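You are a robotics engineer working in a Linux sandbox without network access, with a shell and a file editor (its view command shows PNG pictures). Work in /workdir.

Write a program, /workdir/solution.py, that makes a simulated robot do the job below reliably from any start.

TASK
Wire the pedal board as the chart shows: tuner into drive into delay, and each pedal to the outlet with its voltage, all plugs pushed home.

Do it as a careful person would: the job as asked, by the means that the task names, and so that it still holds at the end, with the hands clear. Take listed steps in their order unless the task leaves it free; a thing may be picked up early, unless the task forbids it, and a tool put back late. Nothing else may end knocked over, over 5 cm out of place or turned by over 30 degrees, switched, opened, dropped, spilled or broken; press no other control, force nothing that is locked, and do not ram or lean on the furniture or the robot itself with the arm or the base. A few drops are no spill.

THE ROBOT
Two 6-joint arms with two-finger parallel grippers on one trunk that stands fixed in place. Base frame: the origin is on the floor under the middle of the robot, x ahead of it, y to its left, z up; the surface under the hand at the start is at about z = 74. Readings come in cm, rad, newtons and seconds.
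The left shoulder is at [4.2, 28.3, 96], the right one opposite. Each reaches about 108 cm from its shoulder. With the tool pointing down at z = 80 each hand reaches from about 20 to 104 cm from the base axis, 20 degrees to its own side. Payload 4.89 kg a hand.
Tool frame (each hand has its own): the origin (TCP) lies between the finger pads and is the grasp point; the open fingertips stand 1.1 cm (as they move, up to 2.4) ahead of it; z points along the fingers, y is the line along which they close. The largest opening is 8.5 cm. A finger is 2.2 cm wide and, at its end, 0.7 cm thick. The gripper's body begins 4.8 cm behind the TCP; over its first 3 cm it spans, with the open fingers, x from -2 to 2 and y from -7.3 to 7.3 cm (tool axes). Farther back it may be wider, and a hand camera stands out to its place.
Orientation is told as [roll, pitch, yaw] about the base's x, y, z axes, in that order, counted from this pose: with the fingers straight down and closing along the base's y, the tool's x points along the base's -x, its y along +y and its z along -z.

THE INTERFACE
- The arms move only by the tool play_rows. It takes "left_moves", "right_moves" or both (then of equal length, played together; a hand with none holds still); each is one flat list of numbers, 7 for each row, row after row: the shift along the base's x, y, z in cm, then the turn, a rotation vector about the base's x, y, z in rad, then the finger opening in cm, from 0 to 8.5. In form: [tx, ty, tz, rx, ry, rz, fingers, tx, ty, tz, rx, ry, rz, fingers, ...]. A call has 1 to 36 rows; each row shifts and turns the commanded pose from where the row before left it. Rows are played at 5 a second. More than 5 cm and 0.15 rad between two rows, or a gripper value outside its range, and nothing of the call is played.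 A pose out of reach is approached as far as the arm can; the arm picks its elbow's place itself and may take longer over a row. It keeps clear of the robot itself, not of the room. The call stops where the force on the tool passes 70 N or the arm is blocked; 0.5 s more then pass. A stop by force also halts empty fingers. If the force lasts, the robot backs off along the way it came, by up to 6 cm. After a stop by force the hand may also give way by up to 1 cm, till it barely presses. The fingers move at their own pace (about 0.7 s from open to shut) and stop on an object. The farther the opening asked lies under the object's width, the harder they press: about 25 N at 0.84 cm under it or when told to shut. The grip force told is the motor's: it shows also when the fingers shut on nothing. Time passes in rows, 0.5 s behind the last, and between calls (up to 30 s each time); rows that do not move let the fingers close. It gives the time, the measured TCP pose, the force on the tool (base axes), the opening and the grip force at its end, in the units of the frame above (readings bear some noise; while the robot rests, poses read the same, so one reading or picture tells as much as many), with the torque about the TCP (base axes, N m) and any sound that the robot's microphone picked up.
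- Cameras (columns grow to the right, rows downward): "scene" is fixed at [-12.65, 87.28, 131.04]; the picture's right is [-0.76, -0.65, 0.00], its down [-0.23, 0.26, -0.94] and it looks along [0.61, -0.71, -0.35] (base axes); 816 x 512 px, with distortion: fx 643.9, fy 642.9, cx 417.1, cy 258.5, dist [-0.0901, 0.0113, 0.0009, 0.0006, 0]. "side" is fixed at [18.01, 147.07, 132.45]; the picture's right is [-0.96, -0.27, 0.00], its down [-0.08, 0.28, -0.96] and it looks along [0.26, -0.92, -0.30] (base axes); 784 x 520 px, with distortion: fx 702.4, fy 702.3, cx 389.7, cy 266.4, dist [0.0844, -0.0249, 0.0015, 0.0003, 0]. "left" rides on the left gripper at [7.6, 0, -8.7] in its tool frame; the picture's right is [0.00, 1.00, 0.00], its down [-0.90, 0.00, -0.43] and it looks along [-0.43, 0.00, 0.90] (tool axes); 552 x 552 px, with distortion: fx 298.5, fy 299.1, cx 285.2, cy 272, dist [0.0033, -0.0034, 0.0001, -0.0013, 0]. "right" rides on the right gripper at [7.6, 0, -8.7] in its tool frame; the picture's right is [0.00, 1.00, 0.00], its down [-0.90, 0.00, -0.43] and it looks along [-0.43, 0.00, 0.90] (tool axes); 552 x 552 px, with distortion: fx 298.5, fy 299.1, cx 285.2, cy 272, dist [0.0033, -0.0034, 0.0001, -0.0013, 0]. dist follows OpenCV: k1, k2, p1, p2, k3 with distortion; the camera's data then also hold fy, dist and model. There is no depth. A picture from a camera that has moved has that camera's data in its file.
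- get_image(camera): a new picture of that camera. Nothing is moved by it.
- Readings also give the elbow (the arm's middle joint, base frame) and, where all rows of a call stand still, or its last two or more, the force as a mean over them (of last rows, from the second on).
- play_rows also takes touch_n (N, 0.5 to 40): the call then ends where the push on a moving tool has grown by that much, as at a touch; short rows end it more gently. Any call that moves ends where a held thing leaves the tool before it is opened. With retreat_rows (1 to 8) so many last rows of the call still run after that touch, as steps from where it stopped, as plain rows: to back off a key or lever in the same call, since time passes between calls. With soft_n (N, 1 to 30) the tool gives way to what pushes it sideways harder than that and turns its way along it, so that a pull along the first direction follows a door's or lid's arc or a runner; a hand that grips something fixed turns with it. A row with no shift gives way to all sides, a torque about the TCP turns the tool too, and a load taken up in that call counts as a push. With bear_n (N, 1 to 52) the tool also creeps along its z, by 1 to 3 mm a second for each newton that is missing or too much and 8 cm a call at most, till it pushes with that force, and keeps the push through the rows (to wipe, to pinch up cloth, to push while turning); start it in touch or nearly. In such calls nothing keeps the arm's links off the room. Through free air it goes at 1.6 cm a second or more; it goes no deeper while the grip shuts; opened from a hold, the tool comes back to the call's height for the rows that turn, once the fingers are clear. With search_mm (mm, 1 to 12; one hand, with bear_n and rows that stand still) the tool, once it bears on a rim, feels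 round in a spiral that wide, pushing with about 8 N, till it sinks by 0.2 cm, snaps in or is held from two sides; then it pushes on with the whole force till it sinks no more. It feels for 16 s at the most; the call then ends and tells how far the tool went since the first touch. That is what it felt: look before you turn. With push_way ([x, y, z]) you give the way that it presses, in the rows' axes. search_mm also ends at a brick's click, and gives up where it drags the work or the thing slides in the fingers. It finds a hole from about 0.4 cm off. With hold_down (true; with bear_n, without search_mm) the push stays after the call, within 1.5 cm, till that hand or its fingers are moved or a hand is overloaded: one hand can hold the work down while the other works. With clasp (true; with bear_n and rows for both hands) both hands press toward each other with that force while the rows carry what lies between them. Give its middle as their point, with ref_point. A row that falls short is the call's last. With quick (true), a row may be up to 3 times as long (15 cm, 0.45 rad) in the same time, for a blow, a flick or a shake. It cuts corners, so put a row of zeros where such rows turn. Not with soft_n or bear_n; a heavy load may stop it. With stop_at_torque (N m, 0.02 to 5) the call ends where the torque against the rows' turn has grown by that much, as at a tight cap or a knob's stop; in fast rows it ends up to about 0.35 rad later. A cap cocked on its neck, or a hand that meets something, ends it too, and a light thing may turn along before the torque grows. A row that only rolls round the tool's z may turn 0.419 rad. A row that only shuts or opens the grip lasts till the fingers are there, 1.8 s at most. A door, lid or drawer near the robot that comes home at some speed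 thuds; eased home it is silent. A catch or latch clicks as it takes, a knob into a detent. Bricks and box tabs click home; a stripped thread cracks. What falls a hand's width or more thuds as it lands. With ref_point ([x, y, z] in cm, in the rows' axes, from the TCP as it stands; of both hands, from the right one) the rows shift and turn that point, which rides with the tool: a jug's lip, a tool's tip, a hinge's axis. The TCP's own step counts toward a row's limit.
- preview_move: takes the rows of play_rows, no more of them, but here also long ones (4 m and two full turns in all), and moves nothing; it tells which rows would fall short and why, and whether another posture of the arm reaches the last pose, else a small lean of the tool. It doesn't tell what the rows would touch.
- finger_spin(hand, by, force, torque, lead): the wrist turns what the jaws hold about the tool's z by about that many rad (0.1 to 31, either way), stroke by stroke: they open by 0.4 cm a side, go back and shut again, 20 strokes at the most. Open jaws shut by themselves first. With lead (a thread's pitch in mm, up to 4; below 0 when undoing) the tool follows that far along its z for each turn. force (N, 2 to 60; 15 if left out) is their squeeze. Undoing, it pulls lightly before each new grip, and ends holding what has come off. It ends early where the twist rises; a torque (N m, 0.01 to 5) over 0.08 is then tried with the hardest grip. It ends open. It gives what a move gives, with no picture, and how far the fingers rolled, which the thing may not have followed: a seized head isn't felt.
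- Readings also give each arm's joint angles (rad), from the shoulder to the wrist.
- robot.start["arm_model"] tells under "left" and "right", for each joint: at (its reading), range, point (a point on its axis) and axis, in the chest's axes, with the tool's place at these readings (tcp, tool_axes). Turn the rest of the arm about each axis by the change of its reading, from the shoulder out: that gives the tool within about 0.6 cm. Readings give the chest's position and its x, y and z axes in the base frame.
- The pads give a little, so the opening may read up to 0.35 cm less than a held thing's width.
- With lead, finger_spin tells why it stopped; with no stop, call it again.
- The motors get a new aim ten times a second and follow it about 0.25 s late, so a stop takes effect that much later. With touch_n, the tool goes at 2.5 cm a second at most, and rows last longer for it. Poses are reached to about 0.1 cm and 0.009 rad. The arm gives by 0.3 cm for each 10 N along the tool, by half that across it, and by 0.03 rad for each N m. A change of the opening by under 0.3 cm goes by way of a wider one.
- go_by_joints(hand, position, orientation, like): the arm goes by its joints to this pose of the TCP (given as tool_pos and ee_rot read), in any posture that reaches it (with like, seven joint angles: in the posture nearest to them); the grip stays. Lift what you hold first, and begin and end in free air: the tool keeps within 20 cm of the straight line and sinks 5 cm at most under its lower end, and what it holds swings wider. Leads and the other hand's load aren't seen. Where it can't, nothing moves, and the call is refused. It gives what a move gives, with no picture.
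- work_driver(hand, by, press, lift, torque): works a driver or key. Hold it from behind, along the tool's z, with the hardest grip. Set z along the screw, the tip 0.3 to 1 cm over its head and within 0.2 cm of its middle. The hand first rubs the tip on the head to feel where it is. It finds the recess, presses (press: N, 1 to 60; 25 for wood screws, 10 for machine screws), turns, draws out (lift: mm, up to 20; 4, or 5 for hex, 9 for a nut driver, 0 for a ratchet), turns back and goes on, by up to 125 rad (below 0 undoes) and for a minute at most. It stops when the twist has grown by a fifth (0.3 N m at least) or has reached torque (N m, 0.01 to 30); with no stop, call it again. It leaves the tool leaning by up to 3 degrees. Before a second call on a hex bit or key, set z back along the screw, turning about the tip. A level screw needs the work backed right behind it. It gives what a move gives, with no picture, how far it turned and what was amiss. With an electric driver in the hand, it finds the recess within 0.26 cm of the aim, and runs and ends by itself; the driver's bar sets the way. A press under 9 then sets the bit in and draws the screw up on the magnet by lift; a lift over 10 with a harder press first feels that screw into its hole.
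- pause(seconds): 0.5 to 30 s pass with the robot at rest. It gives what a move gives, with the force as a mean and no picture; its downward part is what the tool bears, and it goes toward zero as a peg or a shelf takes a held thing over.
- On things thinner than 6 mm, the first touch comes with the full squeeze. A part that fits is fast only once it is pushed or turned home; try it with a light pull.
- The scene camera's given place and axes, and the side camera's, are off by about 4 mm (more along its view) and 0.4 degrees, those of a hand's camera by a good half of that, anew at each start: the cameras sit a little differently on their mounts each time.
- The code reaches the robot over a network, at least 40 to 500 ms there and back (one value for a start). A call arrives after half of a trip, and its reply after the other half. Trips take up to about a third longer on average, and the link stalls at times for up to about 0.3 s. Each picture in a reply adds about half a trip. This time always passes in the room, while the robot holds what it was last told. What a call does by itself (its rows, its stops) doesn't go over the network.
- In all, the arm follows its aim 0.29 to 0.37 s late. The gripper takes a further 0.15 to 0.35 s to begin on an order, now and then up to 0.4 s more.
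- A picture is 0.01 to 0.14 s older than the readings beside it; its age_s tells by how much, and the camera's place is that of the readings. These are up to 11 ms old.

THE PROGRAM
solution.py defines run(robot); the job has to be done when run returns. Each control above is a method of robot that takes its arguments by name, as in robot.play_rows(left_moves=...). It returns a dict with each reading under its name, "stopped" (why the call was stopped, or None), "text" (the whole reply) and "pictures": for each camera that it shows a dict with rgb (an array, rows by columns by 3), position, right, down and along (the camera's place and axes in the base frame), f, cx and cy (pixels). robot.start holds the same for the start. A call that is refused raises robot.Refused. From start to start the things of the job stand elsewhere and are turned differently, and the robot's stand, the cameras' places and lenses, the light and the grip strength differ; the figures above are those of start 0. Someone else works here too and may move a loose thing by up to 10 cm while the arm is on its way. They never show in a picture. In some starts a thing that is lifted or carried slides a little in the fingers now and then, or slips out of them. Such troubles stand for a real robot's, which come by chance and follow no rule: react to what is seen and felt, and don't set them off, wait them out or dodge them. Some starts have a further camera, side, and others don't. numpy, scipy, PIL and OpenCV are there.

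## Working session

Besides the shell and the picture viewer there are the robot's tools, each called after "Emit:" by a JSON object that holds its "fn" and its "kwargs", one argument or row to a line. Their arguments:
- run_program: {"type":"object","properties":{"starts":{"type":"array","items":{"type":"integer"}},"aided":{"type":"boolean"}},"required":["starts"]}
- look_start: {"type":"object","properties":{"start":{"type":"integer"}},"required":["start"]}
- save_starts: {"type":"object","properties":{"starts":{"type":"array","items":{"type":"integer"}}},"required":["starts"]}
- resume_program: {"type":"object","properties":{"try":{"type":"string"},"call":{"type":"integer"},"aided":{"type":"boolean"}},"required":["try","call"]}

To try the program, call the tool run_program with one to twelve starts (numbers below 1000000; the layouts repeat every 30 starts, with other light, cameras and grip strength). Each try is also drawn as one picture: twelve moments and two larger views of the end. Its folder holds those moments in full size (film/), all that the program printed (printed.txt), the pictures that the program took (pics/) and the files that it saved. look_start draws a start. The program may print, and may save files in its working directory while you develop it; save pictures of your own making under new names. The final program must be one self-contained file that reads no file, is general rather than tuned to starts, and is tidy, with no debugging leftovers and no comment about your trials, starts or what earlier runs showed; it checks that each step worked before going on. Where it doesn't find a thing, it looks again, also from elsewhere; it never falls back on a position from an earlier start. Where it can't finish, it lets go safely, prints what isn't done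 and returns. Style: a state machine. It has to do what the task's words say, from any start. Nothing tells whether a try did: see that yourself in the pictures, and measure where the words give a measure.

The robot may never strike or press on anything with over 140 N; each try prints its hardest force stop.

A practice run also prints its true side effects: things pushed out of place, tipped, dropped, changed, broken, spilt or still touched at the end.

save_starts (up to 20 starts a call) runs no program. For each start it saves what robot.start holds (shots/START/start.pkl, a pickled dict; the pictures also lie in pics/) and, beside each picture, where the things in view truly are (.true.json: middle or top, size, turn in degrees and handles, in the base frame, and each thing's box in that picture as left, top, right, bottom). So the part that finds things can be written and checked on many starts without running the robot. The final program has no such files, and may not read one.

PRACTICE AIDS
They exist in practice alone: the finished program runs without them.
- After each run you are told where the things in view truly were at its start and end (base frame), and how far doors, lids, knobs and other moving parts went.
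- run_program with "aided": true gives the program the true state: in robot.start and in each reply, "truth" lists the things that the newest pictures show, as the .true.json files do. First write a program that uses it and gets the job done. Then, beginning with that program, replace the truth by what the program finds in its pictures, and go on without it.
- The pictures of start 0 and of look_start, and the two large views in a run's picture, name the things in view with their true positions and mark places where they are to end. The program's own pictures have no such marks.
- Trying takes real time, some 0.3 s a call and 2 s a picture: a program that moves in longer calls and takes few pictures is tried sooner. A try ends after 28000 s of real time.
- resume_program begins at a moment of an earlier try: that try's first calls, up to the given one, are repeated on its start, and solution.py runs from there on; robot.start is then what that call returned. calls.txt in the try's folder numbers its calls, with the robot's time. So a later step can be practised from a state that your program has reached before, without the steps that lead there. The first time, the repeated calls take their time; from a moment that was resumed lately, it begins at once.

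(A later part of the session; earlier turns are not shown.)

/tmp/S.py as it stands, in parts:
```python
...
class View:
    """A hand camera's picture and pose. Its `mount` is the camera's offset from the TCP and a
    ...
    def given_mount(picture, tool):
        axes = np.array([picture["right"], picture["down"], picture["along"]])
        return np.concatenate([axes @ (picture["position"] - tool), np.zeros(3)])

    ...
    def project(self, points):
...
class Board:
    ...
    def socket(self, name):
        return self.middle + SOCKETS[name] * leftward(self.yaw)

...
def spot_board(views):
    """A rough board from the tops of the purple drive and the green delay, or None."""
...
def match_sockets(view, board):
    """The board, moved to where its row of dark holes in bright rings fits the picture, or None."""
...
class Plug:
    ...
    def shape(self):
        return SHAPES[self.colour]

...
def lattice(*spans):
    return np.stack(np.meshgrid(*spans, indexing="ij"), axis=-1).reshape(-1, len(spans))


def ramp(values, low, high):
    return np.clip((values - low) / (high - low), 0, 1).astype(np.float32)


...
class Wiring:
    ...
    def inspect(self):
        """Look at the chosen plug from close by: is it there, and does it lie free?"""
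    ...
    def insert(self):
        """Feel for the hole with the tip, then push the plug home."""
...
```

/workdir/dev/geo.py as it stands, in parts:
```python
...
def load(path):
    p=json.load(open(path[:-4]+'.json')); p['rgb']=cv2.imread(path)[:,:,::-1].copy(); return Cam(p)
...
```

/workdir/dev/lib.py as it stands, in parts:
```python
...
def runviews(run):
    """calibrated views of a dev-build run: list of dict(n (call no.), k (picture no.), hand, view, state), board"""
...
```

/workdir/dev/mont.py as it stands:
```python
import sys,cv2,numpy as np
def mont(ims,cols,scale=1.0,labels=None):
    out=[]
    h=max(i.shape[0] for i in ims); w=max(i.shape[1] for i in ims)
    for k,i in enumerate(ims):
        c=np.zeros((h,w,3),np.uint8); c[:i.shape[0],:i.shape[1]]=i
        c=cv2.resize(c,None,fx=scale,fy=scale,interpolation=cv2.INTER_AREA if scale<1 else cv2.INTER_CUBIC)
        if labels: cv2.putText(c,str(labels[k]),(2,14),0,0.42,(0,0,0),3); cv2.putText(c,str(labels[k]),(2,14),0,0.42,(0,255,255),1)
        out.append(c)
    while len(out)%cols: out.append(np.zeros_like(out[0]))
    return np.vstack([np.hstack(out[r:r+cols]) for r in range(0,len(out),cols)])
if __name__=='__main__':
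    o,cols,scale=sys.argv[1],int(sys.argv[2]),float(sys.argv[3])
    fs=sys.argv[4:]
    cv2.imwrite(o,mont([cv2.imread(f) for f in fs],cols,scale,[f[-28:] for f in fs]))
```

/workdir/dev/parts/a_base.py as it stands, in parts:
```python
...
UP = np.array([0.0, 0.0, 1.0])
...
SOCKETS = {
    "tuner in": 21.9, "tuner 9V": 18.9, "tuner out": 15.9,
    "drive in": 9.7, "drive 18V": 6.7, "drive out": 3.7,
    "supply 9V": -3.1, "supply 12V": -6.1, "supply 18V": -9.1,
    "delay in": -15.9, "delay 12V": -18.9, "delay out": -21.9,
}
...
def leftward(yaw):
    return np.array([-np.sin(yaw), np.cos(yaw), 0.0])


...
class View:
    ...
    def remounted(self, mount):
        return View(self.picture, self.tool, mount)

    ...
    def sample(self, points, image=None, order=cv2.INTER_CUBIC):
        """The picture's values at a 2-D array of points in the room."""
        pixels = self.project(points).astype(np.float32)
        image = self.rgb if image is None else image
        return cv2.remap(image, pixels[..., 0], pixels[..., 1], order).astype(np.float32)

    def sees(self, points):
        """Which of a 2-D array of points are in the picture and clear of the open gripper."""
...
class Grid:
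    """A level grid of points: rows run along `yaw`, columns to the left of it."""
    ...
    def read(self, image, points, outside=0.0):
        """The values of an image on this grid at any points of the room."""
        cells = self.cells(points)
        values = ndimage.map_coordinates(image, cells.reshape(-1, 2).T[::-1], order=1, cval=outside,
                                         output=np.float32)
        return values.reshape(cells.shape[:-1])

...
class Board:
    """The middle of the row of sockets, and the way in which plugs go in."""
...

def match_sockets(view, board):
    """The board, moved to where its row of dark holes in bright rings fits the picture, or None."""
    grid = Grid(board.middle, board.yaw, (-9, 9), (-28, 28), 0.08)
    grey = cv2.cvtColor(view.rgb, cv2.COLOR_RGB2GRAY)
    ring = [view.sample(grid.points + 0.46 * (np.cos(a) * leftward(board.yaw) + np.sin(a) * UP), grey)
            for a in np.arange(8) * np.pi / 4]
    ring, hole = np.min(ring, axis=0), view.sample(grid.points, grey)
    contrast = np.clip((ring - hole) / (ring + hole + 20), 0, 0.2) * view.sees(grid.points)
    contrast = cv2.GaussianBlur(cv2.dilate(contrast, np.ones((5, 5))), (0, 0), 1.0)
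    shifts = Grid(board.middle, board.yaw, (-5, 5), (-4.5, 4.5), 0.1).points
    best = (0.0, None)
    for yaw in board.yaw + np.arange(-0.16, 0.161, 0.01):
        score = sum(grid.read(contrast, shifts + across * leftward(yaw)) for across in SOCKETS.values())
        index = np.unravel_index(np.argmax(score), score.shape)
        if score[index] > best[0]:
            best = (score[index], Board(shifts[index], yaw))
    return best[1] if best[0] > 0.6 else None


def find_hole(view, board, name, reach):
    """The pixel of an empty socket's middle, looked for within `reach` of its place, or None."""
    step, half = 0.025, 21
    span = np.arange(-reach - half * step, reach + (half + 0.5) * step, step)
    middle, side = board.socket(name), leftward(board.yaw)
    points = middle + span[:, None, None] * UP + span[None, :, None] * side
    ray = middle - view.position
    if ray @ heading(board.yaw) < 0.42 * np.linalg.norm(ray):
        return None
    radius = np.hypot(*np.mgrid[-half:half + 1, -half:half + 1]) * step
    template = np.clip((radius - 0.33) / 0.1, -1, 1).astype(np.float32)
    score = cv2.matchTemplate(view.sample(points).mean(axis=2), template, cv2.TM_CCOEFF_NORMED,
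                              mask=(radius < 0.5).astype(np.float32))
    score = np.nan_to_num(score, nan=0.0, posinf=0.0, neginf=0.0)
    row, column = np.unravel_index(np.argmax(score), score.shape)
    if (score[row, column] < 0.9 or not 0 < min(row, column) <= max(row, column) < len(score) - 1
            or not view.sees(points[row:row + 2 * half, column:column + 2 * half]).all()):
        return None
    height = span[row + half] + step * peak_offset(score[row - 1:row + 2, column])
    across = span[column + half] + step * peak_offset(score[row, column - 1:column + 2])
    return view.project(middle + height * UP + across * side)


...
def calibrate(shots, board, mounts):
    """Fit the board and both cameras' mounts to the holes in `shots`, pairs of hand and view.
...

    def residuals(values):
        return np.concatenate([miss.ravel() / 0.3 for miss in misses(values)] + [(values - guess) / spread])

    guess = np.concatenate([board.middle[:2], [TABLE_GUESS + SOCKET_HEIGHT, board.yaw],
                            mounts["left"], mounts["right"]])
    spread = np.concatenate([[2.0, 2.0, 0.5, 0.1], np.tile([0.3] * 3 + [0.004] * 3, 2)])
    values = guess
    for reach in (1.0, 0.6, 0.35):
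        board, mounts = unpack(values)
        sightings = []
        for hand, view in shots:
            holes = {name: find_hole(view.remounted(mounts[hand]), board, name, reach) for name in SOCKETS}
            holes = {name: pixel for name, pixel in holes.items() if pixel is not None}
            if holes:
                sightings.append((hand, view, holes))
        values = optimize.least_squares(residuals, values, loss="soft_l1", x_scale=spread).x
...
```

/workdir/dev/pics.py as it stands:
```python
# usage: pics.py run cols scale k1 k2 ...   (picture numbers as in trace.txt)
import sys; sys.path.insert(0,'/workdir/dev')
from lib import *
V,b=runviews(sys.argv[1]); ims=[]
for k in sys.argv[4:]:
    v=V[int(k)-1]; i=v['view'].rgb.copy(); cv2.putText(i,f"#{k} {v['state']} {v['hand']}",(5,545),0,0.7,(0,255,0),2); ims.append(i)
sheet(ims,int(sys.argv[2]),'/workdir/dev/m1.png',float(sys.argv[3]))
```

View /workdir/dev/m1.png

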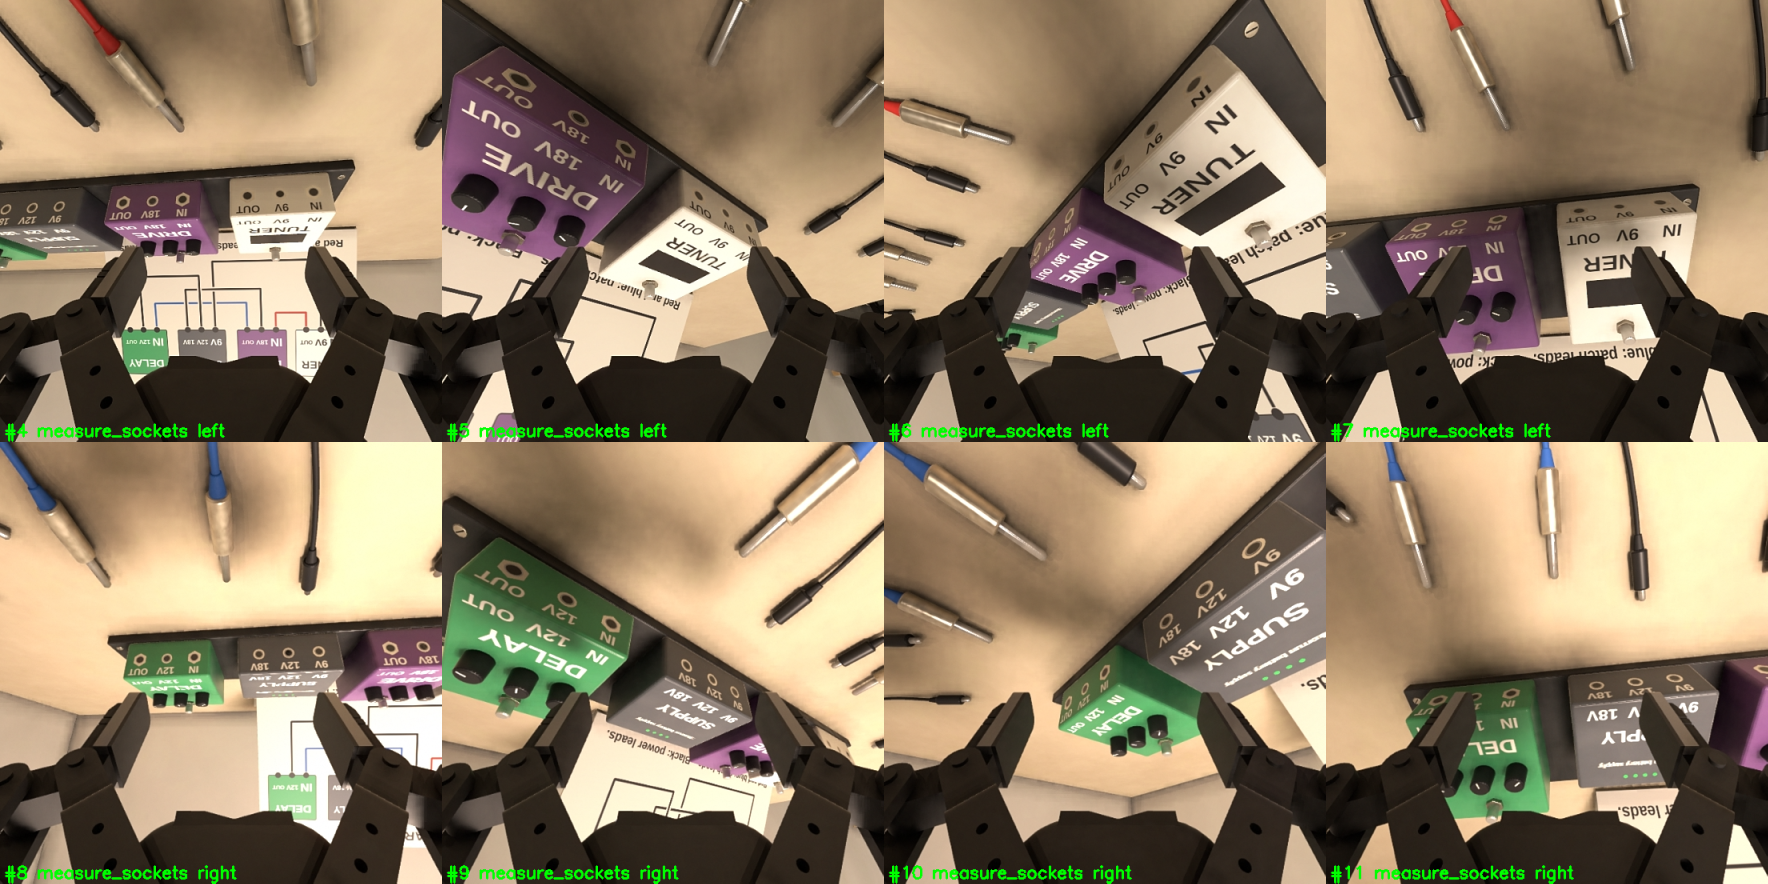

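```bash
cd /workdir; cat > dev/t20.py <<'E'
import sys; sys.path.insert(0,'/workdir/dev')
from lib import *
for run in sys.argv[1:]:
    V,b=runviews(run)
    raw=[View(v['view'].picture,v['view'].tool,View.given_mount(v['view'].picture,v['view'].tool)) for v in V[:4]]
    r=spot_board(raw[:2]); m=match_sockets(raw[2],r)
    print(run,np.round(r.middle-b.middle,1)[:2],m and (np.round(m.middle-b.middle,1)[:2],round(m.yaw,2)),flush=True)
E
OMP_NUM_THREADS=1 python3 dev/t20.py $(cd runs; ls -d 00[5-9]_*) ; python3 dev/pics.py 009_start30 3 1 1 2 3
```

```text
005_start0 [0.8 0.9] (array([-0. , -0.3]), np.float64(0.0))
005_start1 [1.3 0.7] (array([ 0.1, -0. ]), np.float64(0.0))
005_start12 [1.  2.9] (array([-0.1,  0.1]), np.float64(0.0))
005_start4 [0.8 0.4] (array([-0. , -0.1]), np.float64(0.0))
006_start10 [1.3 0.4] (array([-0.2, -0.2]), np.float64(0.01))
006_start12 [1.  2.9] (array([-0.1,  0.1]), np.float64(0.0))
006_start17 [0.8 0.4] (array([-0.2,  0.1]), np.float64(0.01))
006_start19 [1.8 1.4] (array([0.2, 0.1]), np.float64(-0.01))
006_start2 [0.8 0.2] (array([-0.3, -0. ]), np.float64(0.0))
006_start3 [1.8 1.2] (array([0.1, 0.1]), np.float64(0.0))
006_start8 [ 1.  -0.1] (array([-0.2, -0.3]), np.float64(0.01))
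006_start9 [1.  0.7] (array([0. , 0.1]), np.float64(0.0))
007_start10 [1.3 0.4] (array([-0.1, -0.2]), np.float64(0.01))
007_start11 [1.  0.7] (array([-0.2,  0.2]), np.float64(0.0))
007_start13 [1.  0.4] (array([ 0.5, -0.2]), np.float64(0.0))
007_start14 [0.5 0.4] (array([-0.3, -0.1]), np.float64(0.0))
007_start15 [1.5 0.4] (array([-0.1, -0.3]), np.float64(0.0))
007_start16 [1.  0.4] (array([0. , 0.2]), np.float64(-0.01))
007_start18 [1.  1.2] (array([ 0. , -0.1]), np.float64(-0.01))
007_start5 [1.3 0.6] (array([0.1, 0. ]), np.float64(0.01))
007_start6 [0.5 0.2] (array([ 0.3, -0.1]), np.float64(0.0))
007_start7 [0.8 0.9] (array([-0.3, -0.1]), np.float64(0.01))
008_start33 [0.8 0.4] (array([-0.2,  0. ]), np.float64(0.0))
008_start37 [0.8 0.6] (array([ 0.5, -0.2]), np.float64(0.0))
008_start38 [1.  0.2] (array([-0.4, -0. ]), np.float64(0.0))
008_start40 [1.  0.7] (array([-0.3,  0.3]), np.float64(0.0))
008_start41 [0.8 0.6] (array([-0.1, -0.4]), np.float64(0.0))
008_start42 [1.  2.7] (array([0.1, 0.2]), np.float64(0.0))
008_start43 [1.3 0.2] (array([ 0.3, -0.3]), np.float64(0.0))
008_start45 [1.  0.2] (array([ 0., -0.]), np.float64(0.01))
008_start46 [1.3 0.4] (array([-0.2,  0.3]), np.float64(0.0))
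008_start49 [0.8 2.1] (array([-0. ,  0.2]), np.float64(0.01))
009_start30 [0.5 0.7] (array([-0.4,  0.9]), np.float64(-0.11))
009_start31 [1.3 0.7] (array([0.5, 0.1]), np.float64(0.01))
009_start34 [0.8 0.1] (array([ 0.2, -0.1]), np.float64(0.0))
009_start36 [1.3 0.7] (array([-0., -0.]), np.float64(0.0))
009_start44 [0.8 0.4] (array([-0.5, -0.1]), np.float64(0.0))
```

View /workdir/dev/m1.png

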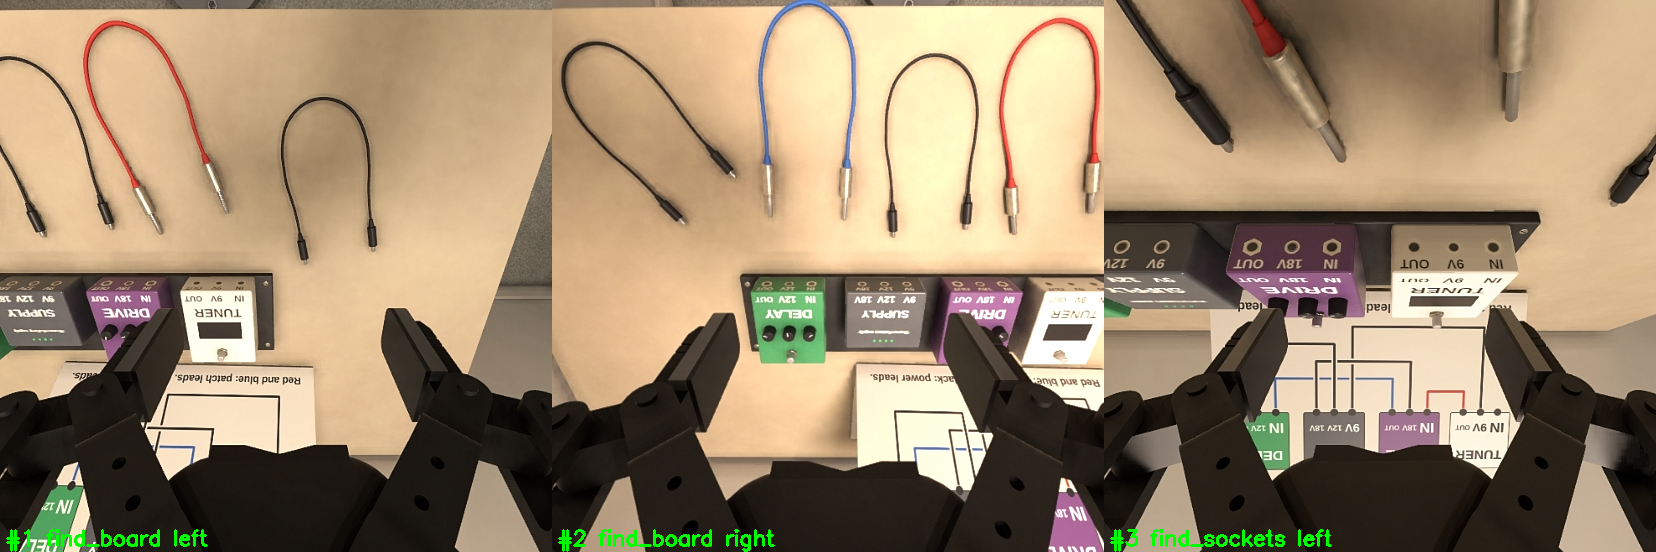

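```bash
cd /workdir; python3 - <<'E'
p='dev/parts/a_base.py'; s=open(p).read()
a=s.index("def match_sockets"); b=s.index("def find_hole")
s=s[:a]+'''def match_sockets(views, board):
    """The board, moved to where its row of dark holes in bright rings fits the pictures, or None."""
    grid = Grid(board.middle, board.yaw, (-9, 9), (-28, 28), 0.08)
    contrast = np.zeros(grid.points.shape[:2], np.float32)
    for view in views:
        grey = cv2.cvtColor(view.rgb, cv2.COLOR_RGB2GRAY)
        ring = [view.sample(grid.points + 0.46 * (np.cos(a) * leftward(board.yaw) + np.sin(a) * UP), grey)
                for a in np.arange(8) * np.pi / 4]
        ring, hole = np.min(ring, axis=0), view.sample(grid.points, grey)
        contrast = np.maximum(contrast, np.clip((ring - hole) / (ring + hole + 20), 0, 0.2) * view.sees(grid.points))
    contrast = cv2.GaussianBlur(cv2.dilate(contrast, np.ones((5, 5))), (0, 0), 1.0)
    shifts = Grid(board.middle, board.yaw, (-5, 5), (-4.5, 4.5), 0.1).points
    best = (0.0, None)
    for yaw in board.yaw + np.arange(-0.16, 0.161, 0.01):
        score = sum(grid.read(contrast, shifts + across * leftward(yaw)) for across in SOCKETS.values())
        index = np.unravel_index(np.argmax(score), score.shape)
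        if score[index] > best[0]:
            best = (score[index], Board(shifts[index], yaw))
    return best[1] if best[0] > 1.0 else None


'''+s[b:]
open(p,'w').write(s)
E
cat > dev/t20.py <<'E'
import sys; sys.path.insert(0,'/workdir/dev')
from lib import *
import inspect,S
src=inspect.getsource(S.match_sockets).replace("    best = (0.0, None)\n","    best = (0.0, None); al=[]\n").replace("        if score[index] > best[0]:","        far=(np.linalg.norm(shifts-TRUE.middle,axis=2)>1.2)|(abs(yaw)>0.04); al.append((score[~far].max(initial=0),score[far].max()))\n        if score[index] > best[0]:").replace("return best[1] if best[0] > 1.0 else None","return best[1],np.round(np.max(al,axis=0),2)")
exec(src)
for run in sys.argv[1:]:
    V,b=runviews(run); TRUE=b
    raw=[View(v['view'].picture,v['view'].tool,View.given_mount(v['view'].picture,v['view'].tool)) for v in V[:8]]
    r=spot_board(raw[:2]); m,s=match_sockets([raw[2],raw[7]],r); m1,s1=match_sockets([raw[2]],r)
    print(run[2:],s1,s,np.round(m.middle-b.middle,1)[:2],round(m.yaw,2),end=' | ',flush=True)
E
OMP_NUM_THREADS=1 python3 dev/t20.py $(cd runs; ls -d 00[5-9]_*)
```

```text
5_start0 [1.6  1.26] [1.87 1.35] [-0.  0.] 0.0 | 5_start1 [1.6  1.21] [2.39 1.66] [-0.1 -0. ] -0.02 | 5_start12 [1.4  1.15] [2.21 1.5 ] [-0.1  0.3] 0.01 | 5_start4 [1.58 1.3 ] [2.38 1.64] [-0.1 -0.1] 0.0 | 6_start10 [1.59 1.27] [2.37 1.83] [-0.2 -0.1] 0.01 | 6_start12 [1.4  1.14] [2.19 1.5 ] [-0.1  0.3] 0.01 | 6_start17 [1.49 1.22] [2.38 1.61] [-0.3 -0. ] 0.01 | 6_start19 [1.24 0.88] [2.27 1.62] [0.1 0.2] -0.01 | 6_start2 [1.59 1.19] [2.36 1.66] [-0.2 -0.1] 0.01 | 6_start3 [1.56 1.16] [1.96 1.52] [ 0.1 -0. ] 0.02 | 6_start8 [1.52 1.25] [2.34 1.67] [-0.3 -0.3] 0.01 | 6_start9 [1.59 1.22] [2.35 1.68] [0.  0.1] 0.0 | 7_start10 [1.59 1.28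] [2.39 1.79] [-0.1 -0.1] 0.01 | 7_start11 [1.6 1.2] [2.3  1.73] [ 0. -0.] 0.01 | 7_start13 [1.59 1.19] [2.29 1.6 ] [0.3 0. ] -0.01 | 7_start14 [1.55 1.17] [2.36 1.61] [-0.2 -0.1] 0.0 | 7_start15 [1.6 1.2] [2.21 1.58] [ 0.1 -0.1] 0.01 | 7_start16 [1.59 1.2 ] [2.38 1.65] [-0.1  0.1] -0.01 | 7_start18 [1.44 1.22] [2.3  1.64] [ 0.  -0.1] -0.01 | 7_start5 [1.6  1.47] [2.21 1.95] [ 0.3 -0.2] 0.02 | 7_start6 [1.6  1.33] [2.35 1.61] [ 0. -0.] -0.01 | 7_start7 [1.6  1.31] [2.32 1.94] [-0.2  0. ] 0.02 | 8_start33 [1.6 1.2] [2.27 1.56] [-0.1  0.1] 0.0 | 8_start37 [1.6 1.3] [2.17 1.62] [0.1 0. ] -0.02 | 8_start38 [1.6 1.2] [2.4  1.93] [-0.2 -0. ] 0.01 | 8_start40 [1.6  1.23] [2.4  1.65] [-0.4  0.2] 0.0 | 8_start41 [1.6  1.25] [2.1 1.5] [-0.  -0.2] 0.01 | 8_start42 [1.4  1.15] [2.4  1.68] [-0.1  0.1] -0.01 | 8_start43 [1.57 1.18] [2.37 1.64] [ 0.2 -0.2] -0.01 | 8_start45 [1.59 1.33] [2.38 1.64] [-0.1 -0.1] 0.0 | 8_start46 [1.6 1.2] [1.61 1.24] [-0.3  0.3] -0.01 | 8_start49 [1.4  1.11] [1.8  1.73] [0.4 0. ] 0.02 | 9_start30 [0.81 0.95] [1.69 1.69] [-1.   0.4] 0.04 | 9_start31 [1.6  1.27] [2.29 1.59] [0.2 0.3] -0.01 | 9_start34 [1.6  1.24] [2.4  1.62] [ 0.1 -0.2] 0.0 | 9_start36 [1.6  1.23] [2.34 1.66] [0.2 0.1] 0.01 | 9_start44 [1.6 1.2] [2.39 1.71] [-0.3  0. ] 0.01 | 
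```

```bash
cd /workdir; python3 - <<'E'
p='dev/parts/a_base.py'; s=open(p).read()
a=s.index("def match_sockets"); b=s.index("def find_hole")
s=s[:a]+'''def hole_pattern(radius):
    """How bright an empty socket is at a distance from its middle: a dark hole in a bright ring."""
    return np.clip((radius - 0.33) / 0.1, -1, 1).astype(np.float32)


def match_sockets(view, board):
    """The board, moved to where its row of sockets fits the picture, or None."""
    grid = Grid(board.middle, board.yaw, (-9, 9), (-28, 28), 0.06)
    grey = cv2.cvtColor(view.rgb, cv2.COLOR_RGB2GRAY)
    probes = lattice([0.1, 0.22, 0.41, 0.46], np.arange(10) * np.pi / 5)
    greys = np.array([view.sample(grid.points + r * (np.cos(a) * leftward(board.yaw) + np.sin(a) * UP), grey)
                      for r, a in probes])
    pattern = hole_pattern(probes[:, 0]) - hole_pattern(probes[:, 0]).mean()
    likeness = np.tensordot(pattern / pattern.std(), greys, 1) / len(probes) / (greys.std(axis=0) + 1)
    holes = ramp(likeness, 0.55, 0.85) * view.sees(grid.points)
    holes = cv2.GaussianBlur(cv2.dilate(holes, np.ones((7, 7))), (0, 0), 1.5)
    shifts = Grid(board.middle, board.yaw, (-5, 5), (-4.5, 4.5), 0.1).points
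    best = (0.0, None)
    for yaw in board.yaw + np.arange(-0.16, 0.161, 0.01):
        score = sum(grid.read(holes, shifts + across * leftward(yaw)) for across in SOCKETS.values())
        index = np.unravel_index(np.argmax(score), score.shape)
        if score[index] > best[0]:
            best = (score[index], Board(shifts[index], yaw))
    return best[1] if best[0] > 4.5 else None


'''+s[b:]
s=s.replace("""    template = np.clip((radius - 0.33) / 0.1, -1, 1).astype(np.float32)
    score = cv2.matchTemplate(view.sample(points).mean(axis=2), template, cv2.TM_CCOEFF_NORMED,""","""    score = cv2.matchTemplate(view.sample(points).mean(axis=2), hole_pattern(radius), cv2.TM_CCOEFF_NORMED,""")
open(p,'w').write(s)
E
sed -i 's/best\[0\] > 1.0 else/best[0] > 4.5 else/; s/match_sockets(\[raw\[2\],raw\[7\]\],r); m1,s1=match_sockets(\[raw\[2\]\],r)/match_sockets(raw[2],r); m1,s1=match_sockets(raw[7],r)/; s/print(run\[2:\],s1,s,/print(run[2:],s,s1,/; s/axis=0),2)/axis=0),1)/' dev/t20.py
OMP_NUM_THREADS=1 python3 dev/t20.py $(cd runs; ls -d 00[5-9]_*)
```

```text
5_start0 [8. 6.] [7.  5.9] [-0.  -0.3] 0.0 | 5_start1 [8. 6.] [7.5 5.6] [ 0.1 -0. ] 0.0 | 5_start12 [7.  5.5] [7.6 6.1] [-0.1  0.1] 0.0 | 5_start4 [7.9 6. ] [8. 6.] [-0.  -0.1] 0.01 | 6_start10 [7.9 6. ] [7.8 5.8] [-0.2 -0.2] 0.01 | 6_start12 [7.  5.5] [7.5 6. ] [-0.1  0.1] 0.0 | 6_start17 [7.4 5.9] [8.  6.1] [-0.2  0.1] 0.01 | 6_start19 [6.2 4.5] [7. 6.] [0.2 0.1] -0.01 | 6_start2 [8. 6.] [8.  6.6] [-0.3 -0. ] 0.0 | 6_start3 [7.5 5.5] [3. 3.] [-0.   0.1] 0.0 | 6_start8 [7.3 5.4] [8.  6.4] [-0.3 -0.2] 0.01 | 6_start9 [7.9 5.9] [7.4 5.5] [0.  0.1] 0.01 | 7_start10 [7.9 6. ] [7.5 5.5] [-0.2 -0.2] 0.01 | 7_start11 [8. 6.] [6.9 5.1] [-0.2  0.2] 0.0 | 7_start13 [7.9 5.9] [7.  5.4] [ 0.5 -0.2] 0.0 | 7_start14 [7.7 5.7] [8. 6.]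 [-0.3 -0.1] 0.0 | 7_start15 [8. 6.] [8.  6.1] [-0.1 -0.3] 0.0 | 7_start16 [8. 6.] [8.  6.1] [0.  0.2] -0.01 | 7_start18 [7.3 5.7] [7.3 5.4] [ 0.1 -0.1] 0.0 | 7_start5 [8.  7.1] [6.8 5.1] [0.1 0. ] 0.01 | 7_start6 [8.  6.8] [7.8 5.9] [ 0.3 -0.1] 0.01 | 7_start7 [8.  6.4] [7.  5.4] [-0.3 -0.1] 0.01 | 8_start33 [7.9 6. ] [7.9 5.9] [-0.2  0. ] 0.0 | 8_start37 [8.  6.2] [6.9 5.6] [ 0.5 -0.2] 0.0 | 8_start38 [8. 6.] [8.  6.1] [-0.4 -0. ] 0.0 | 8_start40 [8. 6.] [8. 6.] [-0.3  0.3] 0.0 | 8_start41 [8. 6.] [8.  6.1] [-0.1 -0.4] 0.0 | 8_start42 [7.  5.7] [8.  5.6] [0.1 0.2] 0.0 | 8_start43 [7.8 5.8] [6.8 5.5] [ 0.3 -0.3] 0.0 | 8_start45 [7.9 6.2] [8.  6.2] [ 0. -0.] 0.01 | 8_start46 [8. 6.] [8. 6.] [-0.2  0.3] 0.0 | 8_start49 [7.  5.5] [7.6 5.9] [-0.1  0.3] 0.0 | 9_start30 [3.1 3. ] [7.3 5.4] [-1.   0.7] 0.03 | 9_start31 [8. 6.] [7.7 5.7] [0.4 0.1] 0.0 | 9_start34 [8. 6.] [7.  5.4] [ 0.2 -0.1] 0.0 | 9_start36 [8.  6.1] [5.3 4.4] [ 0.1 -0. ] 0.0 | 9_start44 [8. 6.] [7.9 6. ] [-0.5 -0.1] 0.0 | 
```

```bash
cd /workdir; cat > dev/t21.py <<'E'
import sys; sys.path.insert(0,'/workdir/dev')
from lib import *
from collections import defaultdict
D=defaultdict(list)
for run in sys.argv[1:]:
    V,b=runviews(run); m={}
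    for v in V:
        w=v['view']; g=View.given_mount(w.picture,w.tool)[:3]; m.setdefault(v['hand'],[]).append(g)
    med={h:np.median(x,axis=0) for h,x in m.items()}
    for v in V:
        w=v['view']; d=View.given_mount(w.picture,w.tool)[:3]-med[v['hand']]; D[v['state']].append(np.linalg.norm(d))
        if np.linalg.norm(d)>0.15 or (run,v['k']) in(('009_start30',3),('006_start3',8)): print(run,v['k'],v['state'],np.round(d,2),w.picture.get('age_s'))
for s,x in D.items(): print(s,len(x),np.round(np.percentile(x,[50,90,99,100]),3))
print({k:v for k,v in w.picture.items() if k not in('rgb','png')})
L=pickle.load(open(f'/workdir/runs/{run}/log.pkl','rb')); print([{k:v for k,v in e.items() if k!='pictures'} for e in L if 'camera' in e][2])
E
OMP_NUM_THREADS=1 python3 dev/t21.py $(cd runs; ls -d 00[5-9]_*) | tail -30;  head -12 runs/009_start30/trace.txt
```

```text
008_start49 10 measure_sockets [0.06 0.11 0.09] 0.041
009_start30 3 find_sockets [0.   0.   0.04] 0.039
009_start30 13 measure_sockets [-0.1   0.08  0.1 ] 0.031
009_start30 37 inspect [-0.09  0.09  0.08] 0.046
009_start30 49 inspect [-0.12  0.1   0.04] 0.031
009_start30 58 inspect [-0.06 -0.17 -0.15] 0.053
009_start30 69 inspect [-0.01 -0.16 -0.09] 0.028
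009_start31 9 measure_sockets [0.02 0.17 0.12] 0.046
009_start31 10 measure_sockets [-0.17  0.01 -0.11] 0.043
009_start31 45 inspect [-0.17 -0.07  0.02] 0.027
009_start34 10 measure_sockets [-0.14 -0.01 -0.08] 0.015
009_start34 24 inspect [-0.14 -0.08 -0.01] 0.016
009_start34 27 inspect [-0.15 -0.06 -0.04] 0.036
009_start34 46 inspect [-0.16 -0.09 -0.03] 0.041
009_start34 57 inspect [0.03 0.14 0.07] 0.045
009_start36 9 measure_sockets [ 0.14  0.06 -0.07] 0.035
009_start36 10 measure_sockets [-0.07  0.18  0.01] 0.022
009_start44 10 measure_sockets [ 0.13 -0.07  0.04] 0.045
find_board 74 [0.036 0.063 0.086 0.088]
find_sockets 37 [0.053 0.09  0.117 0.123]
measure_sockets 304 [0.068 0.167 0.226 0.266]
choose 724 [0.033 0.058 0.09  0.136]
inspect 500 [0.062 0.146 0.223 0.249]
carry 377 [0.026 0.043 0.057 0.066]
check 179 [0.03  0.055 0.09  0.104]
uncover 9 [0.044 0.069 0.094 0.096]
tow 48 [0.047 0.092 0.147 0.148]
verify 25 [0.024 0.04  0.044 0.044]
{'position': array([69.84, -2.14, 94.67]), 'right': array([0.0054, 1.    , 0.0033]), 'down': array([ 0.9035, -0.0063,  0.4287]), 'along': array([ 4.287e-01,  7.000e-04, -9.035e-01]), 'f': 298.5, 'cx': 285.2, 'cy': 272.0, 'fy': 299.1, 'dist': array([ 0.0033, -0.0034,  0.0001, -0.0013,  0.    ]), 'model': 'radial', 'age_s': 0.024}
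{'stopped': None, 'text': 'taken', 'taken': '', 'camera': 'left', 'state': 'find_sockets'}
find_board t=0 
   1 l [60.06, 19.96, 103.96] 0.00 F[-0.2, 0.9, -0.1] w8.49 | r [60.17, -19.91, 103.98] 0.00 F[0.7, 0.9, -0.3] w8.47  
   2 pic left #1 
   3 pic right #2 
find_sockets t=1.7 
   4 l [63.38, 5.99, 86.08] 0.00 F[0.7, -0.5, -0.5] w8.49 | r [52.28, -51.47, 101.91] 0.00 F[0.2, 0.2, 0.4] w8.47  
   5 pic left #3 
measure_sockets t=5.0 
   6 l [63.54, 6.94, 86.14] -0.11 F[0.5, 0.9, 1.4] w8.49 | r [46.53, -48.61, 102.04] -0.11 F[0.5, -0.3, 0.1] w8.47  
   7 pic left #4 
   8 l [71.68, 5.24, 84.57] 0.69 F[-0.1, -0.5, -1.4] w8.49  
   9 pic left #5 
```

```bash
cd /workdir; cat > /tmp/q.py <<'E'
import sys; sys.path.insert(0,'/workdir/dev')
from lib import *
for run,k in(('009_start30',2),('006_start3',7),('009_start36',7),('006_start19',2),('009_start31',2)):
    V,b=runviews(run); w=V[k]['view']; m=pickle.load(open(f'/workdir/runs/{run}/cal.pkl','rb'))[2][V[k]['hand']]
    g=View.given_mount(w.picture,w.tool); raw=View(w.picture,w.tool,g); print(run,np.round(m-g,3))
    out=[]
    for n in SOCKETS:
        p=w.project(b.socket(n)); 
        if 0<p[0]<552:
            q=optimize.least_squares(lambda x: raw.project([x[0],x[1],77.4])-p,b.socket(n)[:2]).x-b.socket(n)[:2]; out.append(np.round(q,2))
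    print(np.array(out).T)
E
python3 /tmp/q.py
```

```text
009_start30 [ 0.213  0.391 -0.555  0.004 -0.001 -0.001]
[[-0.95 -0.94 -0.94 -0.92 -0.92 -0.91 -0.89 -0.89]
 [-0.72 -0.53 -0.34  0.04  0.22  0.4   0.8   0.98]]
006_start3 [-0.237 -0.363  0.695  0.003  0.     0.001]
[[ 0.75  0.74  0.74  0.73  0.72  0.72  0.71]
 [ 1.32  0.88  0.69  0.5   0.07 -0.12 -0.31]]
009_start36 [-0.128 -0.203  0.407 -0.002 -0.001 -0.002]
[[ 0.39  0.4   0.42  0.43  0.45  0.47  0.48  0.49]
 [ 0.74  0.66  0.45  0.36  0.26  0.02 -0.09 -0.2 ]]
006_start19 [-0.174 -0.198  0.249 -0.001 -0.003 -0.001]
[[ 0.35  0.36  0.36  0.37  0.38  0.38  0.39]
 [ 0.3   0.22  0.15 -0.02 -0.11 -0.21 -0.43]]
009_start31 [-0.155 -0.016 -0.469 -0.006 -0.003 -0.003]
[[ 0.25  0.26  0.28  0.31  0.33  0.34  0.38  0.4 ]
 [-0.02  0.02  0.06  0.13  0.15  0.16  0.17  0.16]]
```

```bash
cd /workdir; python3 - <<'E'
p='dev/parts/a_base.py'; s=open(p).read()
old=s[s.index("    for yaw in board.yaw + np.arange(-0.16, 0.161, 0.01):"):s.index("        index = np.unravel_index(np.argmax(score), score.shape)\n        if score[index] > best[0]")]
new='''    for yaw, scale in lattice(board.yaw + np.linspace(-0.16, 0.16, 17), np.linspace(0.92, 1.08, 9)):
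        score = sum(grid.read(holes, view.position + scale * (shifts + across * leftward(yaw) - view.position))
                    for across in SOCKETS.values())
'''
s=s.replace(old,new)
s=s.replace('''    """The board, moved to where its row of sockets fits the picture, or None."""''','''    """The board, moved to where its row of sockets fits the picture at about its scale, or None."""''')
s=s.replace("for reach in (1.0, 0.6, 0.35):","for reach in (1.3, 0.9, 0.6, 0.35):")
open(p,'w').write(s)
E
cat > /tmp/q.py <<'E'
import sys,time; sys.path.insert(0,'/workdir/dev')
from lib import *
for run in sys.argv[1:]:
    V,b=runviews(run); g={}
    for v in V[:2]: g[v['hand']]=View.given_mount(v['view'].picture,v['view'].tool)
    raw=[(v['hand'],v['view'].remounted(g[v['hand']])) for v in V[:11]]
    t=time.time(); r=spot_board([x[1] for x in raw[:2]]); m=match_sockets(raw[2][1],r); b2,m2,good=calibrate(raw[3:],m,g)
    print(run[2:],np.round(m.middle-b.middle,1)[:2],round(m.yaw,2),np.abs(b2.middle-b.middle).max().round(2),list(good.values()),round(time.time()-t),end=' | ',flush=True)
E
OMP_NUM_THREADS=1 python3 /tmp/q.py $(cd runs; ls -d 00[56]_* 009_*) > /tmp/a.txt & OMP_NUM_THREADS=1 python3 /tmp/q.py $(cd runs; ls -d 00[78]_*) > /tmp/b.txt; wait; cat /tmp/a.txt /tmp/b.txt
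sed -i 's/score\[~far\]/score[~far]/; s/best\[0\] > 1.0/best[0] > 4.5/' dev/t20.py
```

```text
5_start0 [ 0.1 -0.3] 0.0 0.0 [4, 4] 5 | 5_start1 [ 0.3 -0.1] 0.0 0.0 [4, 4] 5 | 5_start12 [-0.2  0.1] 0.0 0.0 [4, 4] 5 | 5_start4 [ 0.3 -0.2] 0.0 0.0 [4, 4] 5 | 6_start10 [-0.2 -0.1] 0.0 0.0 [4, 4] 5 | 6_start12 [-0.3  0.1] 0.0 0.0 [4, 4] 5 | 6_start17 [0.1 0.1] 0.0 0.0 [4, 4] 5 | 6_start19 [-0.2  0.1] 0.0 0.0 [4, 4] 5 | 6_start2 [-0.2 -0. ] 0.0 0.0 [4, 4] 5 | 6_start3 [ 0.3 -0. ] 0.0 0.0 [4, 4] 5 | 6_start8 [ 0.1 -0.3] 0.0 0.0 [4, 4] 5 | 6_start9 [0.3 0.1] 0.0 0.0 [4, 4] 5 | 9_start30 [ 0.2 -0.2] 0.0 0.07 [2, 4] 5 | 9_start31 [0.5 0.1] 0.0 0.0 [4, 4] 5 | 9_start34 [ 0.2 -0.1] 0.0 0.0 [4, 4] 5 | 9_start36 [ 0.1 -0. ] 0.0 0.0 [4, 4] 5 | 9_start44 [-0.3  0. ] 0.0 0.0 [4, 4] 5 | 7_start10 [-0.1 -0.1] 0.0 0.0 [4, 4] 5 | 7_start11 [-0.1  0.2] 0.0 0.0 [4, 4] 5 | 7_start13 [ 0.2 -0.1] 0.0 0.0 [4, 4] 4 | 7_start14 [ 0.  -0.2] 0.0 0.0 [4, 4] 5 | 7_start15 [-0.1 -0.3] 0.0 0.0 [4, 4] 5 | 7_start16 [0.  0.1] 0.0 0.0 [3, 4] 5 | 7_start18 [ 0.4 -0.3] 0.0 0.0 [4, 4] 5 | 7_start5 [0.1 0.1] 0.0 0.0 [4, 4] 5 | 7_start6 [ 0.3 -0.1] 0.0 0.0 [4, 4] 5 | 7_start7 [-0.1 -0.1] 0.0 0.0 [4, 4] 5 | 8_start33 [-0.2 -0.1] 0.0 0.0 [4, 4] 5 | 8_start37 [ 0.6 -0.2] 0.0 0.0 [4, 4] 5 | 8_start38 [-0.4 -0. ] 0.0 0.0 [4, 4] 5 | 8_start40 [-0.2  0.2] 0.0 0.0 [4, 4] 5 | 8_start41 [-0.2 -0.4] 0.0 0.0 [4, 4] 5 | 8_start42 [0.2 0.2] 0.0 0.0 [4, 4] 5 | 8_start43 [ 0.2 -0.3] 0.0 0.0 [4, 4] 5 | 8_start45 [ 0.1 -0. ] 0.0 0.0 [4, 4] 4 | 8_start46 [-0.4  0.3] 0.0 0.0 [4, 4] 5 | 8_start49 [0.1 0.2] 0.0 0.0 [3, 4] 5 | 
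```

```bash
cd /workdir; OMP_NUM_THREADS=1 python3 dev/t20.py $(cd runs; ls -d 00[5-9]_*) | sed 's/\] \[[-0-9. ]*\] [-0-9.]* |/] |/g'
```

```text
5_start0 [8. 6.] [7.  5.9] | 5_start1 [8. 6.] [7.5 6.3] | 5_start12 [7.  5.6] [8.  7.4] | 5_start4 [8.  6.3] [8. 6.] | 6_start10 [8. 6.] [8.  6.1] | 6_start12 [7.  5.6] [8.  7.5] | 6_start17 [8.  6.7] [8.  6.1] | 6_start19 [7.  5.6] [7. 6.] | 6_start2 [8. 6.] [8.  6.6] | 6_start3 [8. 6.] [7.  5.7] | 6_start8 [8.  6.2] [8.  6.4] | 6_start9 [8. 6.] [8.  6.1] | 7_start10 [8. 6.] [8.  6.1] | 7_start11 [8. 6.] [8.  6.5] | 7_start13 [8. 6.] [7.  5.9] | 7_start14 [8.  6.3] [8. 7.] | 7_start15 [8. 6.] [8.  6.1] | 7_start16 [8.  6.3] [8.  6.1] | 7_start18 [7.4 5.7] [7.4 5.7] | 7_start5 [8.  7.1] [8. 6.] | 7_start6 [8.  6.8] [8. 6.] | 7_start7 [8.  6.4] [8.  7.1] | 8_start33 [8.  6.1] [8. 6.] | 8_start37 [8.  6.2] [7.  6.5] | 8_start38 [8. 6.] [8.  6.1] | 8_start40 [8. 6.] [8. 6.] | 8_start41 [8. 6.] [8.  6.1] | 8_start42 [7.  5.7] [8.  5.8] | 8_start43 [8. 6.] [7.  6.5] | 8_start45 [8.  6.2] [8.  6.3] | 8_start46 [8.  6.5] [8.  6.1] | 8_start49 [7. 6.] [8.  6.5] | 9_start30 [8. 6.] [8. 6.] | 9_start31 [8. 6.] [8. 6.] | 9_start34 [8. 6.] [8.  6.3] | 9_start36 [8.  6.2] [7.7 5.7] | 9_start44 [8.  6.2] [8. 6.] | 
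```

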